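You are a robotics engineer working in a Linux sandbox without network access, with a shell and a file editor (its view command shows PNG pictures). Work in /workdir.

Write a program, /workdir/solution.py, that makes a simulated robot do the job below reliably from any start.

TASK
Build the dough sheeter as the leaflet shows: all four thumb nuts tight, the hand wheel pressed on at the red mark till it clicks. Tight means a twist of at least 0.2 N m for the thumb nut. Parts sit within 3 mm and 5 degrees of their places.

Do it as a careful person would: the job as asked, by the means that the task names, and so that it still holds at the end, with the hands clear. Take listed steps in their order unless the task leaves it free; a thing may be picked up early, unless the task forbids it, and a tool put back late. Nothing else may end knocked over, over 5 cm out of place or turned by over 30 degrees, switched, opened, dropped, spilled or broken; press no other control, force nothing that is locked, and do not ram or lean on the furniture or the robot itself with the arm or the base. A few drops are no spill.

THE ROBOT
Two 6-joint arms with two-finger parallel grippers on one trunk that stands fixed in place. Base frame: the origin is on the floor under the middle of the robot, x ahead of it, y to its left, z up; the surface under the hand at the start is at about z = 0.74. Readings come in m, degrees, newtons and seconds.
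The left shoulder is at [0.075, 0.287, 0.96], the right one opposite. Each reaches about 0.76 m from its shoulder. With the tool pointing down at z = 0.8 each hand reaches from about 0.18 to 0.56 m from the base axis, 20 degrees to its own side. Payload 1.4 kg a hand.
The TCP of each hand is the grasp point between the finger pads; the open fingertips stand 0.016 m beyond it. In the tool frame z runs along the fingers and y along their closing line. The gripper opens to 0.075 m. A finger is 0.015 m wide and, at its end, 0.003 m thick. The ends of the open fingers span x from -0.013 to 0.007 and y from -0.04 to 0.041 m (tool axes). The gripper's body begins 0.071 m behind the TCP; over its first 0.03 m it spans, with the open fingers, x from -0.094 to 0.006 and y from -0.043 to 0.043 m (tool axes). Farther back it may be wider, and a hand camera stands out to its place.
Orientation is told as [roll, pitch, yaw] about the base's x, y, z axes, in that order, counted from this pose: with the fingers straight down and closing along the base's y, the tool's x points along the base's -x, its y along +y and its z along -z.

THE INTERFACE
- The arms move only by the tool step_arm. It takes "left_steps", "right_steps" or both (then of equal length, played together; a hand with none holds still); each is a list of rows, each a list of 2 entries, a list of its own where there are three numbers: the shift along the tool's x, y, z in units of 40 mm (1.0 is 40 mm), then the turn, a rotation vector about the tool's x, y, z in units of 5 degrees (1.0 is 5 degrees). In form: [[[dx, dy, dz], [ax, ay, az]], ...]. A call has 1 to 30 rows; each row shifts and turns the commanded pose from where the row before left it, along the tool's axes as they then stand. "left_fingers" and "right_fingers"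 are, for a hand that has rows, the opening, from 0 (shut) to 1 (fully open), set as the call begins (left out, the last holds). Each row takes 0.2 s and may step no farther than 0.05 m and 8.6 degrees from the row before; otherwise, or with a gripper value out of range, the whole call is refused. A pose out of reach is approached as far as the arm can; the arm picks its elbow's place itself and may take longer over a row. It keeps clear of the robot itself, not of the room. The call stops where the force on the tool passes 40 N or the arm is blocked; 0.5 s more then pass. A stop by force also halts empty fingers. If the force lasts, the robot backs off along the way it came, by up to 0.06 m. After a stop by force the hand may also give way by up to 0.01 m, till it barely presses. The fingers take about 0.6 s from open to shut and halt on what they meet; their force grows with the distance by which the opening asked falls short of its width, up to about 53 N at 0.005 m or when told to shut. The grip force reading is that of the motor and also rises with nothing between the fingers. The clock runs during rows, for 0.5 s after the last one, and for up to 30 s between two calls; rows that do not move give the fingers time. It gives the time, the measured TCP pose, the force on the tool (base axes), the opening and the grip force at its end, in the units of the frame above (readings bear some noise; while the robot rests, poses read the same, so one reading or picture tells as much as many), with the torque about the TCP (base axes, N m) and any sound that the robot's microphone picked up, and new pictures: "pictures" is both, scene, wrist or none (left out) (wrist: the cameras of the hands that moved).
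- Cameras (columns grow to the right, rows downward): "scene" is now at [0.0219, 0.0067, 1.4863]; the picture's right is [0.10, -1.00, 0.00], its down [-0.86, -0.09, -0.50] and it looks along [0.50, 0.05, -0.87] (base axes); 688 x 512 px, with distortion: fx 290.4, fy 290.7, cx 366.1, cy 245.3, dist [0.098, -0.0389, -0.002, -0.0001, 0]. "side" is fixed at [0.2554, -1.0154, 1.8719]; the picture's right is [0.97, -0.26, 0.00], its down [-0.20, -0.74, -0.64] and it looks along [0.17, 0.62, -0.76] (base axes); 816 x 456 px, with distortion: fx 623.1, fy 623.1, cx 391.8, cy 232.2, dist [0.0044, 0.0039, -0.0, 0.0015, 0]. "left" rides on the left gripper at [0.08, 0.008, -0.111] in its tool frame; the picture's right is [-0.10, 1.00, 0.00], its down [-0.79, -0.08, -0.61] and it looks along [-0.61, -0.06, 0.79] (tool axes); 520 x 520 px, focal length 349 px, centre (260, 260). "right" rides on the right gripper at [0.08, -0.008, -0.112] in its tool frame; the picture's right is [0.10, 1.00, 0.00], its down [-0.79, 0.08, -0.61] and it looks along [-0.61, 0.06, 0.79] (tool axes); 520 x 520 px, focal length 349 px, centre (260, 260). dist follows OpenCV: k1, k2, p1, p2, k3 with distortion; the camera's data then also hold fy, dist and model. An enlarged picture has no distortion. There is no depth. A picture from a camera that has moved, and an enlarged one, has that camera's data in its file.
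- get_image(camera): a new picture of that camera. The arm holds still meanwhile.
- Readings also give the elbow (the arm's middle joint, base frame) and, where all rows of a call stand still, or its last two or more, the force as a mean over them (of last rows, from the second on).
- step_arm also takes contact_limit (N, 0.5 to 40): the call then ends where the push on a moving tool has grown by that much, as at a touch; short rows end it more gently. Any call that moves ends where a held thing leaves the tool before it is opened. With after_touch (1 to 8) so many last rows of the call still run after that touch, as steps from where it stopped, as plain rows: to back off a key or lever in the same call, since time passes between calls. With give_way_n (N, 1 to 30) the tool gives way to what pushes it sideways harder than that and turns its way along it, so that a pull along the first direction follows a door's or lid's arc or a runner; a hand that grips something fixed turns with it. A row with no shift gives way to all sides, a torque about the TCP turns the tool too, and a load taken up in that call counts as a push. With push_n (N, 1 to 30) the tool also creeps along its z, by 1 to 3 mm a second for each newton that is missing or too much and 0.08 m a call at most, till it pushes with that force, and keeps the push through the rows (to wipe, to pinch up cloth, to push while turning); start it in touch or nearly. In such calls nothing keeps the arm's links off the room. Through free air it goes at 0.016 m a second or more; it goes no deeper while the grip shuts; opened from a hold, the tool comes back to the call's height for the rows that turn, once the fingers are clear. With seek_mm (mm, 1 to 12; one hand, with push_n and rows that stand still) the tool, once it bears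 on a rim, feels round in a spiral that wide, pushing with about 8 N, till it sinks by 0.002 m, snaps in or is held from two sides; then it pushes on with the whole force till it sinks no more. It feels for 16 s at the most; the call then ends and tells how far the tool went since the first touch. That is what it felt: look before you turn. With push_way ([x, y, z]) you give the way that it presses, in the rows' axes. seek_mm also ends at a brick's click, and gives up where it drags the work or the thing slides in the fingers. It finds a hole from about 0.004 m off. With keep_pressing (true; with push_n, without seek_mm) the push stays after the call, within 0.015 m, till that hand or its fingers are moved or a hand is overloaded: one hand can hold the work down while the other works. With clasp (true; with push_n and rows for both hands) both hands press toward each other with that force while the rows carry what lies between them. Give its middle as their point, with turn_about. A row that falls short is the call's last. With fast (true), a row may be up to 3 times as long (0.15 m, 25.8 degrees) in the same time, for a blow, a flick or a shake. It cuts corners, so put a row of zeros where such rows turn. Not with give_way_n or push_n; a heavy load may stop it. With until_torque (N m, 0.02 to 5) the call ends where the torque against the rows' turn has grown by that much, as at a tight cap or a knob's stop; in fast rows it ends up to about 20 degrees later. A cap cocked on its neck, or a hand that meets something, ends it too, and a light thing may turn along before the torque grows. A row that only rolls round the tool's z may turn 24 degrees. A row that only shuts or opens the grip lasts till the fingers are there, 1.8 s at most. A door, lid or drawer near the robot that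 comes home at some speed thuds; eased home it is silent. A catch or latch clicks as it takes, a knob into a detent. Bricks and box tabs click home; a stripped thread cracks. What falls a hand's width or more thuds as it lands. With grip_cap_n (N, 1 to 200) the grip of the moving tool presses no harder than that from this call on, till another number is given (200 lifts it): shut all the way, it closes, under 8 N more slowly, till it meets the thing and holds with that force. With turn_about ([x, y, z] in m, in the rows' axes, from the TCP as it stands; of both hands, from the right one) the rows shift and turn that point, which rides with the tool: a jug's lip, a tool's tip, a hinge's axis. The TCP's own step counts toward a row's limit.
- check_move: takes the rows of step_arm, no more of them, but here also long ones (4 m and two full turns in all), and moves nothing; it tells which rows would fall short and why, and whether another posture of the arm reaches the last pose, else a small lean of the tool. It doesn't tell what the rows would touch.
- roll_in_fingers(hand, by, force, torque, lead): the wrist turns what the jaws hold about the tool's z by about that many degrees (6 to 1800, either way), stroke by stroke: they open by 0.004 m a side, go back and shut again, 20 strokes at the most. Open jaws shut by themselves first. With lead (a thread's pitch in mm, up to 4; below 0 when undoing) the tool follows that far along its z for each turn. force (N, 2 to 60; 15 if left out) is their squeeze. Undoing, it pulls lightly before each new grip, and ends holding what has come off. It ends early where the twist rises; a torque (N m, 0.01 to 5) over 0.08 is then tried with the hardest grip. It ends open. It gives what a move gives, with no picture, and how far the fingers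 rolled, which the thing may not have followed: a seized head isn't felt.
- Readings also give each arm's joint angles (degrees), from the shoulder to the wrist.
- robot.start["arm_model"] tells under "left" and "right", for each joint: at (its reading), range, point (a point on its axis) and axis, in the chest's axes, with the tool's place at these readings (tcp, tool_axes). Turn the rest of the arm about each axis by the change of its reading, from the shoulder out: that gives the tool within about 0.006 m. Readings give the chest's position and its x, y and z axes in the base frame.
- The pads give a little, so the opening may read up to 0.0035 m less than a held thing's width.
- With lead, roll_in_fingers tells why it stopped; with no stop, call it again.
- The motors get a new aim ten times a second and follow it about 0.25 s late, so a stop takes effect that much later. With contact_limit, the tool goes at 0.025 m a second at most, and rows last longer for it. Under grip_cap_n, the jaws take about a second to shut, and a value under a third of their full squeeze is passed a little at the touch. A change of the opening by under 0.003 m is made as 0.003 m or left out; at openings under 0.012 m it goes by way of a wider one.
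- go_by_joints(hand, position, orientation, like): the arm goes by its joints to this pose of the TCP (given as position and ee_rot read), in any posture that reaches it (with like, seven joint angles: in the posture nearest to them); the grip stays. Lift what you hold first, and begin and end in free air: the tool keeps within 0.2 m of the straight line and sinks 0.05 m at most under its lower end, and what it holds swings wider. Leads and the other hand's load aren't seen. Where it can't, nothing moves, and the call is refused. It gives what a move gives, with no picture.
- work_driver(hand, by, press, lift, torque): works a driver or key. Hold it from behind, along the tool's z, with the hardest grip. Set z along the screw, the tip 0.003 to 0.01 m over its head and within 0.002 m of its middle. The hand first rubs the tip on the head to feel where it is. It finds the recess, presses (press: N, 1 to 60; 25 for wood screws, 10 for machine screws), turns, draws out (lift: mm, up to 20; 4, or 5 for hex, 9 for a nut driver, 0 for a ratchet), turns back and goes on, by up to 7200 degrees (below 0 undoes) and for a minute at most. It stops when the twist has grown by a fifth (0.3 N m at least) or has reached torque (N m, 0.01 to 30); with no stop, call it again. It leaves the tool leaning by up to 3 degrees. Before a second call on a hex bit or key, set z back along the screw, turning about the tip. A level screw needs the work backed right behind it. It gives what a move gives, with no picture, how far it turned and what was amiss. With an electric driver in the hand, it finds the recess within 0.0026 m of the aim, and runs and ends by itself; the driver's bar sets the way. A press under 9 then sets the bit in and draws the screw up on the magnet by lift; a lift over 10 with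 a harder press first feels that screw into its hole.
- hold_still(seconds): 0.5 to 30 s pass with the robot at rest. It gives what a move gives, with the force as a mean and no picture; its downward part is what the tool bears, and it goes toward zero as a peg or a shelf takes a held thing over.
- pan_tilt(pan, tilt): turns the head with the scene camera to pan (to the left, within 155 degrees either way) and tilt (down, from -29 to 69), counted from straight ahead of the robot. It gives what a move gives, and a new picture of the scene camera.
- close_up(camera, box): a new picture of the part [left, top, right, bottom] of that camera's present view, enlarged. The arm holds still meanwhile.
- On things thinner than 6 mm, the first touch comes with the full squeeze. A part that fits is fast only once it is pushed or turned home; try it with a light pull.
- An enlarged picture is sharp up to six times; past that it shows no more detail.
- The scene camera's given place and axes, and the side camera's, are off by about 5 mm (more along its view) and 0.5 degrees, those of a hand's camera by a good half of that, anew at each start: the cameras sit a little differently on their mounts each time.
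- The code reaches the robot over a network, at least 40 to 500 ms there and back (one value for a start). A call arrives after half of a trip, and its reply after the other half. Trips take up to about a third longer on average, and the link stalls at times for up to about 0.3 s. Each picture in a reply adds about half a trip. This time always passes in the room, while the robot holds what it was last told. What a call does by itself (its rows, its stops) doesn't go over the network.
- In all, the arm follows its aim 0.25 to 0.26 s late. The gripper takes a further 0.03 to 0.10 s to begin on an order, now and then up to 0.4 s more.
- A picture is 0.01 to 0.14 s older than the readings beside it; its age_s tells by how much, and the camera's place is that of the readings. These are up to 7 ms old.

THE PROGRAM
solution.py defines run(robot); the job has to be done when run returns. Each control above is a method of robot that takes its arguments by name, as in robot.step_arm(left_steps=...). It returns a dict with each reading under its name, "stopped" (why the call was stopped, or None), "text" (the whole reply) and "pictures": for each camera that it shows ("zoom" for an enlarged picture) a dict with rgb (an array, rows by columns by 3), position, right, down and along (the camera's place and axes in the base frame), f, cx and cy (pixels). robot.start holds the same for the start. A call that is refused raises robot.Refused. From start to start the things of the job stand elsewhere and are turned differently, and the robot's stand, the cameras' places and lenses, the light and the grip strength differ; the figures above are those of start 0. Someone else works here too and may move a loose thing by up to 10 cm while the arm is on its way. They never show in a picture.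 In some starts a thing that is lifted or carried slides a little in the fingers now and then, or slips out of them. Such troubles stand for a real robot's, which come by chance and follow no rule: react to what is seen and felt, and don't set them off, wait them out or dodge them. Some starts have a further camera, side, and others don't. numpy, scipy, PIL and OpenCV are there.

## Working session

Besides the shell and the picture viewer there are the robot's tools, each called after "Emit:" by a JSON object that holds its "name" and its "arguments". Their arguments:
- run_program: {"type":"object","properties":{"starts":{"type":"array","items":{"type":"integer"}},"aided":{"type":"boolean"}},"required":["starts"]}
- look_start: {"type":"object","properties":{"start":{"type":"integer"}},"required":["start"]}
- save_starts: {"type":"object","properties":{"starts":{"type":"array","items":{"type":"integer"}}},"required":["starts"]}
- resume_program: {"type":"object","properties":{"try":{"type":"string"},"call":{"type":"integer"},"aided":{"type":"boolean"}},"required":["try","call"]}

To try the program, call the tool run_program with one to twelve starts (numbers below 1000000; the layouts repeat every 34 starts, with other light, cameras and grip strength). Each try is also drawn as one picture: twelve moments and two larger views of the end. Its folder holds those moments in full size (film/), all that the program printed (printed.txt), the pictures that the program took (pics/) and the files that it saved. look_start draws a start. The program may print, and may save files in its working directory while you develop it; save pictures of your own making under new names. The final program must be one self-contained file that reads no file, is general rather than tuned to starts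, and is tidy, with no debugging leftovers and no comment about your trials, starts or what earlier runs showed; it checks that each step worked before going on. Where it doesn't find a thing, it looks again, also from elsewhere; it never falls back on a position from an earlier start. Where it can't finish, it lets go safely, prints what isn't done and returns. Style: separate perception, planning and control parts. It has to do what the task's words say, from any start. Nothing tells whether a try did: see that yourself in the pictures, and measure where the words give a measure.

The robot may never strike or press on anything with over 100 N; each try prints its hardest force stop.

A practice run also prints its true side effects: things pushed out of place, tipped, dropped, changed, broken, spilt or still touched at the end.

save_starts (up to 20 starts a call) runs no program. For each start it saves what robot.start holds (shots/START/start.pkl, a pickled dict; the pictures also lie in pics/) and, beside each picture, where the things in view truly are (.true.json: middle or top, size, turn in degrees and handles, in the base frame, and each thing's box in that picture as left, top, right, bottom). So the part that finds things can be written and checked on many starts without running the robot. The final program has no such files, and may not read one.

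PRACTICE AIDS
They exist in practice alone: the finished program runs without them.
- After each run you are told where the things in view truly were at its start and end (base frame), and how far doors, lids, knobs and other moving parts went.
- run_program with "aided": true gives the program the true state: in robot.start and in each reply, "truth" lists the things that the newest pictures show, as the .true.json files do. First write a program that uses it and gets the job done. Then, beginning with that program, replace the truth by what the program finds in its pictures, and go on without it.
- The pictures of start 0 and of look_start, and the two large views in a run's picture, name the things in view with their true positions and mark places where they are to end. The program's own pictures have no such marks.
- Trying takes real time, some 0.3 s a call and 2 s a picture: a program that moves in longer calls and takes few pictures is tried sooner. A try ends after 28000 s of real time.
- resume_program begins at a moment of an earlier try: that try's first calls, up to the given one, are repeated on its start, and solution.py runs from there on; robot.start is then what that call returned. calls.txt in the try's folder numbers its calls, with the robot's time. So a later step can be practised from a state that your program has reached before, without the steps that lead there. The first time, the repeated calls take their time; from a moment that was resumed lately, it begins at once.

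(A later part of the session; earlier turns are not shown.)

```bash
cd /workdir; cat src/i_job.py src/h_control.py
```

```text
# ======================================================================================
# Control: the moves that all steps have in common
# ======================================================================================

HEAD_PAN, HEAD_TILT = 8, 56
GRIP_SHARE, BASE_SHARE = 0.4, 0.33
LONG_PARTS = ROLLERS + ('board', 'guard')
HIDING_PLACES = [(0.14, 0, 0), (0, 0.14, 0), (0, -0.16, 0), (-0.14, 0, 0)]
SURVEY_SPOTS = list(itertools.product((0.35, 0.62), (0.58, 0.28, -0.04, -0.36)))


def parking_joints(hand):
    return np.array([87 * SIDE[hand], -7, 106, 80, 0, 0]) * DEG


class Workshop:
    """The arms and what is known of the table, with the moves that all steps have in common."""

    def __init__(self, robot):
        self.link = Link(robot)
        self.arms = {hand: Arm(self.link, hand) for hand in SIDE}
        self.models = {hand: arm.model for hand, arm in self.arms.items()}
        self.head, self.world, self.busy = HeadEye(), World(None), None

    def planner(self, part):
        return Planner(self.world, self.models, part)

    def travel(self, arm, joints, opening=None):
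        load = carry(arm.grip, arm.part.shape.sparse_skin) if arm.part else None
        terrain = Terrain(self.world.standing())
        sunk = terrain.hand_lifts(arm.model, arm.joints[None], arm.opening, load)[0, 2]
        if sunk > 0:
            self.lift(arm, sunk + np.array([15, 8, 2]) * MM)
        *low, start = low_way(arm.model, terrain, arm.joints, joints, arm.opening, load) if arm.part else [arm.joints]
        route = plan_route(arm.model, terrain, start, joints, max(arm.opening, opening or 0), load)
        if route is None:
            raise Setback('there is no clear way for the arm')
        stopped = arm.swing(low + route, 0.6 if arm.part else 0.9, opening=opening)
        if stopped:
            raise Setback(stopped)

    def is_parked(self, arm):
        return np.abs(arm.joints - parking_joints(arm.hand)).max() < 10 * DEG

    def park(self, arm):
        if not self.is_parked(arm):
            self.travel(arm, parking_joints(arm.hand))

    def clear_view(self):
        """Takes the arms from where they start to the sides, high over a table that has not been seen yet."""
        for arm in self.arms.values():
            raised = np.minimum(arm.joints + np.array([0, -12, 0, 12, 0, 0]) * DEG, JOINT_HIGH - 3 * DEG)
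            arm.swing([arm.joints, raised, parking_joints(arm.hand)])

    def head_view(self, point, half):
        picture = self.link.call('close_up', camera='scene', box=self.head.box(point, half))['pictures']['zoom']
        return self.head.view(picture, [(hand, arm.model.chain(arm.joints), arm.opening) for hand, arm in self.arms.items()])

    def survey(self, seat=None):
        """Looks over the whole table with the head and brings the world up to date; seat is the one that is being filled."""
        for arm in self.arms.values():
            self.park(arm)
        if self.head.whole is None:
            self.head.whole = View(self.link.call('pan_tilt', pan=HEAD_PAN, tilt=HEAD_TILT)['pictures']['scene'])
        survey = Survey([self.head_view((x, y, TABLE_Z), 0.3) for x, y in SURVEY_SPOTS], self.world.outline)
        first = not self.world.of_kind('base')
        motion = take_stock(self.world, survey, HeadEye.FIRST_DOUBT if first else HeadEye.DOUBT)
        if first:
            self.head.correct(motion)
        for view in survey.views:
            view.pose = inverse(motion) @ view.pose
        for part in sorted(self.world.lost(), key=lambda part: not (seat and part.kind == seat.kind)):
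            self.hunt(part, survey, seat if seat and part.kind == seat.kind else None)

    def glance(self, point, height, eyes):
        """A survey of the surroundings of a point through a hand's camera, or None where no hand gets there."""
        glance = plan_glance(self.world, self.arms, point, height, eyes)
        if glance is None:
            return None
        arm = self.use(glance.hand)
        self.travel(arm, glance.joints, FULL_OPENING)
        return Survey([self.look(arm)], self.world.outline)

    def hunt(self, part, survey, seat):
        """Looks for a lost part in the head's survey and from other places, till two of them agree on how it lies."""
        base, last = self.world.base, carry(part.pose, part.shape.middle)
        hints = [part.pose]
        if seat:
            hints += [shifted(base.pose @ seat.poses[0], share * base.pose[:3, :3] @ seat.entry) for share in np.linspace(0, 1, 12)]
        hunt = Hunt(part.kind, last, [other.body for other in self.world.standing()], hints)
        hunt.look_through(survey)
        spots = [last] * 2 + list(carry(base.pose, HIDING_PLACES))
        height = max(base.at[2] + 0.11, last[2] - 0.01) + 0.06 * (part.kind in LONG_PARTS)
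        for spot in spots:
            for point in ([hunt.middle(hunt.lead().pose)] if hunt.lead() else []) + [np.r_[spot[:2], TABLE_Z + 0.02]]:
                seen = self.glance(point, max(height, point[2] + 0.07), [other.eye for other in hunt.surveys])
                if seen:
                    hunt.look_through(seen)
                    break
            if hunt.found():
                break
        if hunt.lead():
            part.come_to_rest(hunt.lead().pose)
        if seat and seated_pose(base, seat, part) is not None:
            part.pose, part.state = seated_pose(base, seat, part), 'mounted'

    def picture(self, arm):
        reply = self.link.call('get_image', camera=arm.hand)
        return dict(self.link.reading, pictures=reply['pictures'])

    def look(self, arm, focus=None, reading=None, slip=SMALL_SLIP, touching=False):
        """Takes a picture with a hand's camera, and of a long part over the base with the head's too, and learns from it.

        A held part that is touching the assembly is only sought near its last place in the fingers.
        The view that it gives tells how well each part, and the assembly as a whole, was borne out.
        """
        view = arm.eye.view(reading or self.picture(arm))
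        arm.eye.hide_hand(view)
        standing, assembly = self.world.standing(), [part.body for part in self.world.assembly()]

        def held():
            return [(arm.part.shape, view.pose @ inverse(arm.eye.mount) @ arm.grip)] if arm.part else []

        def weigh(views):
            view.shares[arm.part], grip = arm.eye.weigh_grip(views, arm.part, arm.grip, assembly, slip, not touching)
            if view.shares[arm.part] > GRIP_SHARE:
                arm.grip = grip

        if arm.part:
            weigh([view])
        arm.eye.locate(view, standing, held(), focus)
        view.base_share = view.share(assembly, held(), 2.5)
        if focus and focus.state == 'loose' and view.shares.get(focus, 0) < 0.7:
            look_around(view, focus, [part.body for part in self.world.standing(but=focus) if part.kind != 'cradle'])
        if arm.part and arm.part.kind in LONG_PARTS and np.linalg.norm((held()[0][1] - self.world.base.pose)[:2, 3]) < 0.08:
            second = self.head_view(held()[0][1][:3, 3], 0.21)
            if place_camera(second, standing, held(), HeadEye.DOUBT):
                arm.eye.locate_by(view, second, held()[0], assembly)
                weigh([view, second])
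                view.base_share = max(view.base_share, second.share(assembly, held(), 2.5))
        return view

    def calibrate(self, arm):
        """Looks at the table from several postures, to learn the errors of the arm and of its camera's mount."""
        side, readings = SIDE[arm.hand], []
        for x, y, z, yaw, tilt in ((0.40, 0.30, 0.96, -10, 8), (0.44, 0.16, 0.96, -70, 15), (0.46, 0.36, 0.94, 55, 20)):
            pose = frame((x, side * y + 0.08 * (side < 0), z), tool_turned(side * yaw * DEG, tilt * DEG))
            self.travel(arm, arm.model.joints_for(pose)[0], FULL_OPENING)
            readings.append(self.picture(arm))
        arm.eye.calibrate(readings)
        for reading in readings:
            arm.model.travel(np.ones(6))
            self.look(arm, reading=reading)
        arm.calibrated = True

    def use(self, hand):
        """The arm of that side, ready for work, with the other one out of its way."""
        for other in self.arms.values():
            if other.hand != hand:
                self.park(other)
        if not self.arms[hand].calibrated:
            self.calibrate(self.arms[hand])
        self.busy = hand
        return self.arms[hand]

    def hover(self, arm, pose, heights, opening=None):
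        """Brings the tool over a pose, at the first of the heights that the arm reaches with some room."""
        q, room = arm.model.joints_for(np.array([shifted(pose, height * UP) for height in heights]))
        self.travel(arm, q[np.argmax(np.minimum(room, 0.3))], opening)

    def lift(self, arm, heights=(0.05, 0.035, 0.025, 0.015), way=UP):
        """Raises the tool by the first of the heights that the arm reaches; at full stretch it also draws it in."""
        inward = unit((arm_root(arm.hand) - arm.pose[:3, 3]) * (1, 1, 0))
        poses = np.array([shifted(arm.pose, height * way + pull * inward) for pull in (0, 4 * MM, 10 * MM, 25 * MM) for height in heights])
        target = poses[np.argmax(np.minimum(arm.model.joints_for(poses)[1], 0.05))]
        for _ in range(4):
            stopped = arm.glide(target)
            if stopped:
                raise Setback(stopped)
            if arm.pose[2, 3] > target[2, 3] - 8 * MM:
                return

    def come_upon(self, arm, part, place, opening):
        """Brings the tool down to a place in the part's frame, by sight; gives False where the part is not as planned."""
        planned = part.pose
        way = way_out(planned @ place) if opening else UP
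        self.hover(arm, shifted(planned @ place, 0.025 * way), (0.045, 0.025, 0.01), opening)
        for height in (0.025, 0.012, 0) if way[2] < 0.99 else (0.016, 0):
            if self.look(arm, part).shares.get(part, 0) < FOUND_SHARE:
                part.state = 'lost'
                raise Setback('the part is not where it was')
            shift, turn = gap_between(planned, part.pose)
            if shift > 6 * MM or turn > 6 * DEG:
                return False
            arm.glide(shifted(part.pose @ place, height * way), 0.3 if height else 0.2)
        arm.settle(part.pose @ place, 0.7 * MM, 2)
        return True

    def take(self, arm, part, leg):
        """Grips the part as planned; gives False where it has to be planned anew."""
        grasp = inverse(part.pose) @ leg.lying @ leg.grasp.pose
        if not self.come_upon(arm, part, grasp, min(leg.grasp.width + FINGER_GAP, FULL_OPENING)):
            return False
        if gap_between(arm.pose, part.pose @ grasp)[0] > 4 * MM:
            raise Setback('the hand does not get to the part')
        arm.set_opening(0)
        if not -4.5 * MM < arm.opening - leg.grasp.width < 2 * MM:
            raise Setback('the grip closed on something else')
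        lying = part.pose @ grasp @ inverse(leg.grasp.pose)
        arm.part, arm.leg, arm.grip, part.state = part, leg._replace(lying=lying), inverse(arm.pose) @ lying, 'held'
        arm.grip[1, 3] = inverse(leg.grasp.pose)[1, 3]
        return True

    def pick_up(self, arm):
        self.lift(arm)
        arm.model.loosen(1.5)
        if self.look(arm, slip=FRESH_SLIP).shares[arm.part] < GRIP_SHARE:
            raise Setback('the part does not sit right in the hand')

    def let_go(self, arm, pose, state, gap=RELEASE_GAP):
        part, arm.part = arm.part, None
        part.pose, part.state = pose, state
        arm.set_opening(arm.opening + gap + 1.5 * MM)
        arm.model.loosen(1.5)

    def align(self, arm, pose, within=0.6 * MM, tries=4):
        """Brings the held part to a pose, by sight."""
        for k in range(tries):
            view = self.look(arm, slip=FRESH_SLIP if k == 0 else SMALL_SLIP)
            if view.base_share < BASE_SHARE:
                arm.model.loosen(5)
                view = self.look(arm, slip=FRESH_SLIP)
            if view.base_share < BASE_SHARE:
                raise Setback('the base is not where it was')
            if view.shares[arm.part] < GRIP_SHARE:
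                raise Setback('the part does not sit right in the hand')
            shift, turn = gap_between(arm.pose @ arm.grip, pose)
            if shift < 1.3 * within and turn < within / 0.06:
                return
            arm.settle(pose @ inverse(arm.grip), within)

    def put_down(self, arm, spot):
        self.hover(arm, spot @ inverse(arm.grip), (LIFT, 0.025))
        self.look(arm, slip=FRESH_SLIP)
        arm.glide(shifted(spot, 6 * MM * UP) @ inverse(arm.grip), contact_limit=20)
        self.look(arm)
        arm.glide(spot @ inverse(arm.grip), 0.1, contact_limit=15)
        part, pose = arm.part, arm.pose @ arm.grip
        on_table = carry(spot, part.shape.skin)[:, 2].min() < TABLE_Z + 1.5 * MM
        rest = nearest_rest(part.kind, pose)[2] if on_table else nudged(spot, twist_between(spot, pose) * (1, 1, 0, 0, 0, 1))
        topples = gap_between(pose, rest)[1] > 30 * DEG
        self.let_go(arm, rest, 'lost' if topples else 'loose', FINGER_GAP)
        if topples:
            self.lift(arm, (0.085, 0.07, 0.05, 0.03), -unit(arm.pose[:3, 2] * (1, 1, 0.5)))
        self.lift(arm)
        if topples:
            self.survey()

    def lay_aside(self, arm):
        """Lays the held part back where it lay, else on a free spot, else on whatever is under the hand."""
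        part = arm.part
        free = Planner(self.world, self.models, part, grasps=[arm.leg.grasp]).resting_place(arm.hand)
        for spot in [arm.leg.lying] * (not part.askew) + [free] * (free is not None):
            try:
                self.lift(arm)
                return self.put_down(arm, spot)
            except Setback:
                if arm.part is None:
                    raise
        height = carry(arm.pose @ arm.grip, part.shape.sparse_skin)[:, 2].min() - TABLE_Z
        try:
            arm.glide(shifted(arm.pose, -height * UP), 0.15, contact_limit=10)
        finally:
            if arm.part:
                self.let_go(arm, arm.pose @ arm.grip, 'lost', FINGER_GAP)
        self.lift(arm)

    def drag(self, part, pull):
        """Draws a part over the table with the shut fingers."""
        arm, planned = self.use(pull.hand), part.pose
        if not self.come_upon(arm, part, inverse(part.pose) @ shifted(pull.start, 2 * MM * UP), 0):
            return
        steps = [1.3 * MM] * 12 + [4 * MM] * int(round(np.linalg.norm(pull.way) / (4 * MM)) - 3)
        stopped = arm.nudge(np.zeros((8, 3)), pull.press) or arm.nudge(np.outer(steps, unit(pull.way)), pull.press)
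        part.pose = part.pose @ inverse(planned) @ pull.goal
        self.lift(arm)
        arm.model.loosen(3)
        if stopped or part.askew or self.look(arm, part).shares.get(part, 0) < FOUND_SHARE:
            part.state = 'lost'
            self.survey()


# ======================================================================================
# Control: moving an arm to true poses
# ======================================================================================

class Setback(Exception):
    """A step did not go as planned."""


TROUBLES = (Setback, ValueError, LookupError, ArithmeticError, cv2.error)


class Link:
    """The robot's controls, with its latest readings."""

    def __init__(self, robot):
        self.robot, self.reading, self.heard = robot, robot.start, ''

    def call(self, control, **arguments):
        try:
            reply = getattr(self.robot, control)(**arguments)
        except self.robot.Refused as refusal:
            raise Setback(f'{control} was refused: {refusal}')
        if 'left_position' in reply:
            self.reading = reply
        self.heard += str(reply.get('heard') or '')
        return reply


def rows_through(poses):
    steps = [inverse(a) @ b for a, b in zip(poses, poses[1:])]
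    return [[(step[:3, 3] / 0.04).tolist(), (vector_of(step[:3, :3]) / (5 * DEG)).tolist()] for step in steps]


STILL = [[0.0, 0.0, 0.0], [0.0, 0.0, 0.0]]


class Arm:
    def __init__(self, link, hand):
        self.link, self.hand = link, hand
        self.model = ArmModel(hand)
        self.eye = HandEye(hand, self.model, link.reading)
        self.part, self.grip, self.leg, self.calibrated = None, None, None, False

    def reads(self, name):
        return self.link.reading[f'{self.hand}_{name}']

    @property
    def joints(self):
        return read_joints(self.hand, self.link.reading)

    @property
    def pose(self):
        return self.model.true_pose(self.joints, read_pose(self.hand, self.link.reading))

    @property
    def opening(self):
        return self.reads('gripper_width')

    def step(self, rows, opening=None, **options):
        """Plays the rows; tells why they were stopped, if they were."""
        if opening is not None:
            options[self.hand + '_fingers'] = float(np.clip(opening / FULL_OPENING, 0, 1))
        for k in range(0, len(rows), 30):
            before = self.joints
            stopped = self.link.call('step_arm', **{self.hand + '_steps': rows[k:k + 30]}, **options)['stopped']
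            self.model.travel(self.joints - before)
            if self.part and abs(self.opening - self.leg.grasp.width) > 5.5 * MM:
                self.part.state, self.part.pose, self.part = 'lost', self.pose @ self.grip, None
                raise Setback('the part slipped out of the fingers')
            if stopped:
                return stopped
        return None

    def follow(self, q, pace, **options):
        """Goes along finely spaced joint angles, starting and stopping gently; pace is the share of the top speed."""
        poses = arm_chain(self.hand, q).tool
        shifts, turns = np.transpose(list(map(gap_between, poses, poses[1:])))
        bends = np.abs(np.diff(q[:, 2])) * np.sqrt(unsteadiness(q[1:]))
        lengths = np.r_[0, np.cumsum(np.maximum.reduce([shifts / 0.04, turns / (7 * DEG), bends / (3 * DEG)]) + 1e-6)]
        count = int(np.ceil(lengths[-1] / pace))
        if count > 1:
            count += 2
        speeds = np.minimum(np.minimum(np.arange(count), np.arange(count)[::-1]) + 1, 3)
        marks = np.cumsum(speeds) / speeds.sum() * lengths[-1]
        q = np.column_stack([np.interp(marks, lengths, column) for column in q.T])
        rows = rows_through([read_pose(self.hand, self.link.reading), *arm_chain(self.hand, q).tool])
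        return self.step(rows + [STILL] * int(9 * np.sqrt(unsteadiness(q[-1]))), **options)

    def swing(self, waypoints, pace=0.9, **options):
        return self.follow(joint_path(waypoints, 2 * DEG), pace, **options)

    def glide(self, pose, pace=0.3, **options):
        """Takes the tool straight to a true pose."""
        start = self.pose
        twist = twist_between(start, pose)
        q, room = self.model.joints_for(np.array([nudged(start, k * twist) for k in np.linspace(0, 1, 9)]))
        if room[-1] < -0.1:
            raise Setback('a pose is out of reach')
        return self.follow(q, pace, **options)

    def settle(self, pose, within=0.8 * MM, tries=3):
        """Glides to a pose and works off what the soft joints leave over."""
        for _ in range(tries):
            if is_near(self.pose, pose, within):
                return
            if self.glide(pose):
                raise Setback('the hand met something')

    def set_opening(self, opening, **options):
        return self.step([STILL], opening, **options)

    def nudge(self, shifts, press=None):
        """Shifts the commanded pose row by row, whatever holds the tool back; with press, bears down meanwhile."""
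        axes = self.pose[:3, :3]
        options = {'push_n': press, 'push_way': (-UP @ axes).tolist()} if press else {}
        return self.step([[(shift @ axes / 0.04).tolist(), STILL[1]] for shift in shifts], **options)

    def twirl(self, poses, opening):
        """Opens or shuts the fingers, then shifts the commanded pose briskly as from one of the true poses to the next."""
        read = arm_chain(self.hand, self.model.joints_for(poses)[0]).tool
        return self.step([STILL] + rows_through(read), opening, fast=True)

    def turn_about(self, point, angle):
        """Turns the commanded pose a little about the upright through a point, and waits for the readings to settle."""
        turn = frame(point, rot_z(angle)) @ frame(-point)
        return self.step(rows_through([self.pose, turn @ self.pose]) + [STILL] * 2)
```

```bash
cd /workdir; sed -n 1000,1215p runs/039_start15/log.txt | cut -c1-200 | grep -v glide | grep -E "look|SETBACK|HUNT|WORLD|MOVED|stopped|\*" | head -90; ls runs/039_start15 runs/039_start15/film
```

```text
  look185 r ok1 tool[0.7 -0.1 -0.3][-0.0 -0.1 -0.1] grip0.84[0.0 0.1 0.2][0.0 -0.2 0.0] EST-TRUE[-14.9 -202.5 48.0] ray[0.55 0.38 -0.74] B0.78 low: 
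  look186 r ok1 tool[-0.5 0.3 0.1][0.0 0.1 0.0] grip0.82[-0.1 -0.0 -0.1][0.2 -0.4 -0.0] EST-TRUE[112.7 -110.0 140.5] ray[-0.06 0.67 -0.74] B0.75 low: gua0.17 dri0.45
  look187 r ok1 tool[-0.2 0.3 0.2][0.0 -0.0 0.0] grip0.83[0.0 -0.0 -0.0][-0.0 -0.0 -0.0] EST-TRUE[114.7 -108.3 132.9] ray[-0.06 0.66 -0.75] B0.76 low: gua0.13
  look188 r ok1 tool[-0.1 0.5 0.2][0.0 -0.0 0.1] grip0.82[0.0 -0.0 -0.0][-0.0 0.0 -0.0] EST-TRUE[115.0 -108.7 133.0] ray[-0.06 0.67 -0.74] B0.75 low: gua0.20 dri0.40
  look189 r ok1 tool[-0.1 0.1 0.0][0.0 -0.0 0.0] grip0.84[0.0 0.0 -0.0][-0.0 0.0 0.0] EST-TRUE[114.9 -108.6 133.0] ray[-0.06 0.67 -0.74] B0.78 low: gua0.18 dri0.48
  look190 r ok1 tool[0.4 0.6 0.8][0.1 -0.1 0.0] grip0.62[0.0 0.0 -0.1][0.0 0.3 0.0] EST-TRUE[115.2 -107.8 131.1] ray[-0.05 0.67 -0.74] B0.76 low: gua0.12 dri0.39
  look191 r ok1 tool[-0.3 1.4 0.6][0.2 -0.0 0.1] grip0.70[1.0 0.0 -1.2][-0.1 5.4 0.0] EST-TRUE[115.6 -108.2 132.8] ray[-0.05 0.71 -0.70] B0.77 low: gua0.12
  look192 r ok1 tool[0.0 0.4 0.3][0.1 -0.0 0.1] grip0.69[0.0 -0.0 -0.1][0.0 0.4 -0.0] EST-TRUE[115.9 -108.1 132.8] ray[-0.05 0.74 -0.67] B0.76 low: gua0.26
  look193 r ok1 tool[0.5 0.3 0.6][0.1 -0.1 0.0] grip0.70[0.1 -0.0 -0.0][0.0 0.4 -0.0] EST-TRUE[115.8 -108.7 133.1] ray[-0.06 0.74 -0.67] B0.76 low: gua0.31
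  look194 r ok1 tool[0.3 0.4 0.4][0.1 -0.1 0.0] grip0.69[0.0 0.0 -0.1][0.0 0.4 -0.0] EST-TRUE[115.7 -108.6 133.1] ray[-0.06 0.75 -0.66] B0.76 low: gua0.32 dri0.47
  look195 r ok1 tool[2.4 1.9 4.4][0.6 -0.7 0.0] grip0.59[-0.2 0.0 -0.8][0.0 0.3 -0.0] EST-TRUE[116.3 -108.1 129.9] ray[-0.05 0.76 -0.65] B0.75 low: gua0.34
  look196 r ok1 tool[1.3 2.0 4.3][0.6 -0.6 0.0] grip0.50[-0.1 0.0 -0.4][-0.0 0.3 0.0] EST-TRUE[116.6 -108.3 131.3] ray[-0.05 0.78 -0.62] B0.74 low: gua0.28
  look197 r ok1 tool[-0.8 -0.5 -2.4][-0.2 0.3 0.0] grip0.75[0.8 -0.1 -0.8][0.1 5.2 -0.0] EST-TRUE[116.2 -109.1 134.4] ray[-0.05 0.78 -0.62] B0.76 low: gua0.31
  look198 r ok1 tool[0.9 0.3 0.8][0.1 -0.2 -0.0] grip0.75[0.0 -0.0 -0.1][0.0 0.5 -0.0] EST-TRUE[116.3 -109.3 132.7] ray[-0.06 0.82 -0.57] B0.74 low: gua0.30
  look199 r ok1 tool[1.2 0.2 1.0][0.1 -0.3 -0.1] grip0.76[0.1 0.0 -0.1][-0.0 0.5 0.0] EST-TRUE[116.0 -109.1 132.4] ray[-0.06 0.82 -0.57] B0.76 low: gua0.28
  look200 r ok1 tool[0.9 -0.1 0.5][0.1 -0.2 -0.1] grip0.79[0.1 0.0 -0.0][-0.0 0.5 0.0] EST-TRUE[116.2 -109.2 132.5] ray[-0.05 0.83 -0.56] B0.76 low: gua0.28
  look201 r ok1 tool[1.5 0.8 2.1][0.3 -0.3 -0.0] grip0.77[0.0 0.0 -0.2][0.0 0.6 -0.0] EST-TRUE[115.5 -108.0 130.8] ray[-0.06 0.84 -0.53] B0.64 low: bas0.45 gua0.25 boa0.24
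  #736 1362s(7) r n6 [426.8 -39.0 884.9] [3.2 -25.3 90.9] F [-1 -2 13] T [-0.05 -0.04 0.01] w25.8 g51  stopped in row 6 (right hand): the force on the tool passed its limit at 42 N (the readings are f
SETBACK in lower_onto the part does not go in
   MOVED roller guard [448 71 873] -> [449 71 862] yaw -91.0 -90.0 tilt 0
  look202 r ok1 tool[0.4 -1.5 -0.6][-0.3 -0.1 -0.2] grip0.73[0.6 0.0 -0.3][-0.2 3.3 0.1] EST-TRUE[-15.4 -207.9 33.0] ray[0.69 0.46 -0.55] B0.89 low: 
  look203 r ok1 tool[0.0 -0.2 -0.3][-0.0 0.0 -0.0] grip0.81[0.0 -0.0 -0.0][-0.0 -0.0 0.0] EST-TRUE[-15.9 -201.7 4.9] ray[0.72 0.49 -0.49] B0.93 low: 
WORLD missing {} [('lea', 'l', '[708 132 745]'), ('bas', 'l', '[460 68 740]'), ('whe', 'l', '[727 -219 740]'), ('nut', 'l', '[302 -130 740]'), ('nut', 'l', '[306 -17 740]'), ('nut', 'l', '[327 70 740]
  look204 r ok1 tool[0.1 -0.6 0.3][-0.0 -0.0 0.0] focus0.86[-0.1 0.5 0.0][-0.0 -0.0 -0.0] EST-TRUE[-11.2 -88.3 0.0] ray[0.09 0.49 -0.87] B0.89 low: 
  look205 r ok1 tool[-0.1 0.2 -0.4][-0.0 -0.0 0.1] focus0.91[0.1 0.2 0.0][0.0 0.0 -0.0] EST-TRUE[-11.1 -88.1 0.0] ray[0.11 0.62 -0.78] B0.88 low: 
  look206 r ok1 tool[0.1 -0.4 -0.2][-0.1 0.0 0.0] grip0.88[0.1 0.2 0.2][-0.1 -0.0 0.0] EST-TRUE[-11.1 -88.1 47.4] ray[0.12 0.67 -0.74] B0.88 low: 
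  look207 r ok1 tool[-0.6 0.9 -0.1][0.1 0.1 0.1] grip0.77[-0.4 -0.2 0.7][0.3 -2.4 -0.1] EST-TRUE[113.3 -108.3 140.0] ray[0.66 -0.11 -0.74] B0.60 low: gua0.16 dri0.38
  look208 r ok1 tool[0.2 -0.3 -0.1][-0.0 0.0 -0.0] grip0.85[-0.0 0.1 -0.0][-0.0 -0.2 0.0] EST-TRUE[114.8 -108.9 131.3] ray[0.64 -0.11 -0.76] B0.62 low: gua0.17 dri0.25
  look209 r ok1 tool[0.2 -0.2 0.1][0.0 -0.0 -0.0] grip0.87[-0.0 0.0 -0.0][-0.0 -0.1 0.0] EST-TRUE[115.7 -109.3 122.5] ray[0.64 -0.11 -0.76] B0.60 low: gua0.15 dri0.32
  look210 r ok1 tool[0.2 0.2 -0.3][-0.0 -0.0 0.0] EST-TRUE[114.9 -108.9 120.0] ray[0.49 -0.08 -0.87] last0.85 B0.62 low: gua0.13
SETBACK in screw_down no hand can turn the nut
WORLD missing {} [('lea', 'l', '[708 132 745]'), ('bas', 'l', '[460 68 740]'), ('whe', 'l', '[727 -219 740]'), ('nut', 'l', '[302 -130 740]'), ('nut', 'l', '[327 70 740]'), ('cra', 'l', '[468 298 740]
SETBACK in screw_down no hand can turn the nut
WORLD missing {} [('lea', 'l', '[708 132 745]'), ('bas', 'l', '[460 68 740]'), ('whe', 'l', '[727 -219 740]'), ('nut', 'l', '[302 -130 740]'), ('nut', 'l', '[327 70 740]'), ('cra', 'l', '[468 298 740]
SETBACK in screw_down no hand can turn the nut
WORLD missing {} [('lea', 'l', '[708 132 745]'), ('bas', 'l', '[460 68 740]'), ('whe', 'l', '[727 -219 740]'), ('nut', 'l', '[302 -130 740]'), ('nut', 'l', '[327 70 740]'), ('cra', 'l', '[468 298 740]
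SETBACK in screw_down no hand can turn the nut
WORLD missing {} [('lea', 'l', '[708 132 745]'), ('bas', 'l', '[460 68 740]'), ('whe', 'l', '[727 -219 740]'), ('nut', 'l', '[302 -130 740]'), ('nut', 'l', '[327 70 740]'), ('cra', 'l', '[468 298 740]
SETBACK in screw_down no hand can turn the nut
WORLD missing {} [('lea', 'l', '[708 132 745]'), ('bas', 'l', '[460 68 740]'), ('whe', 'l', '[727 -219 740]'), ('nut', 'l', '[302 -130 740]'), ('nut', 'l', '[327 70 740]'), ('cra', 'l', '[468 298 740]
SETBACK in screw_down no hand can turn the nut
WORLD missing {} [('lea', 'l', '[708 132 745]'), ('bas', 'l', '[460 68 740]'), ('whe', 'l', '[727 -219 740]'), ('nut', 'l', '[302 -130 740]'), ('nut', 'l', '[327 70 740]'), ('cra', 'l', '[468 298 740]
SETBACK in screw_down no hand can turn the nut
WORLD missing {} [('lea', 'l', '[708 132 745]'), ('bas', 'l', '[460 68 740]'), ('whe', 'l', '[727 -219 740]'), ('nut', 'l', '[302 -130 740]'), ('nut', 'l', '[327 70 740]'), ('cra', 'l', '[468 298 740]
SETBACK in screw_down no hand can turn the nut
runs/039_start15:
calls.txt
ck_0.pkl
ck_1.pkl
ck_10.pkl
ck_11.pkl
ck_12.pkl
ck_13.pkl
ck_14.pkl
ck_2.pkl
ck_3.pkl
ck_4.pkl
ck_5.pkl
ck_6.pkl
ck_7.pkl
ck_8.pkl
ck_9.pkl
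end.jpg
film
film.png
hunt01.pkl
hunt03.pkl
hunt05.pkl
hunt07.pkl
log.txt
looks.pkl
ov
pics
printed.txt
solution.py
texts.txt
world.pkl

runs/039_start15/film:
00_0s.png
01_62s.png
02_114s.png
03_164s.png
04_234s.png
05_369s.png
06_526s.png
07_815s.png
08_951s.png
09_1128s.png
10_1389s.png
11_1482s.png
```

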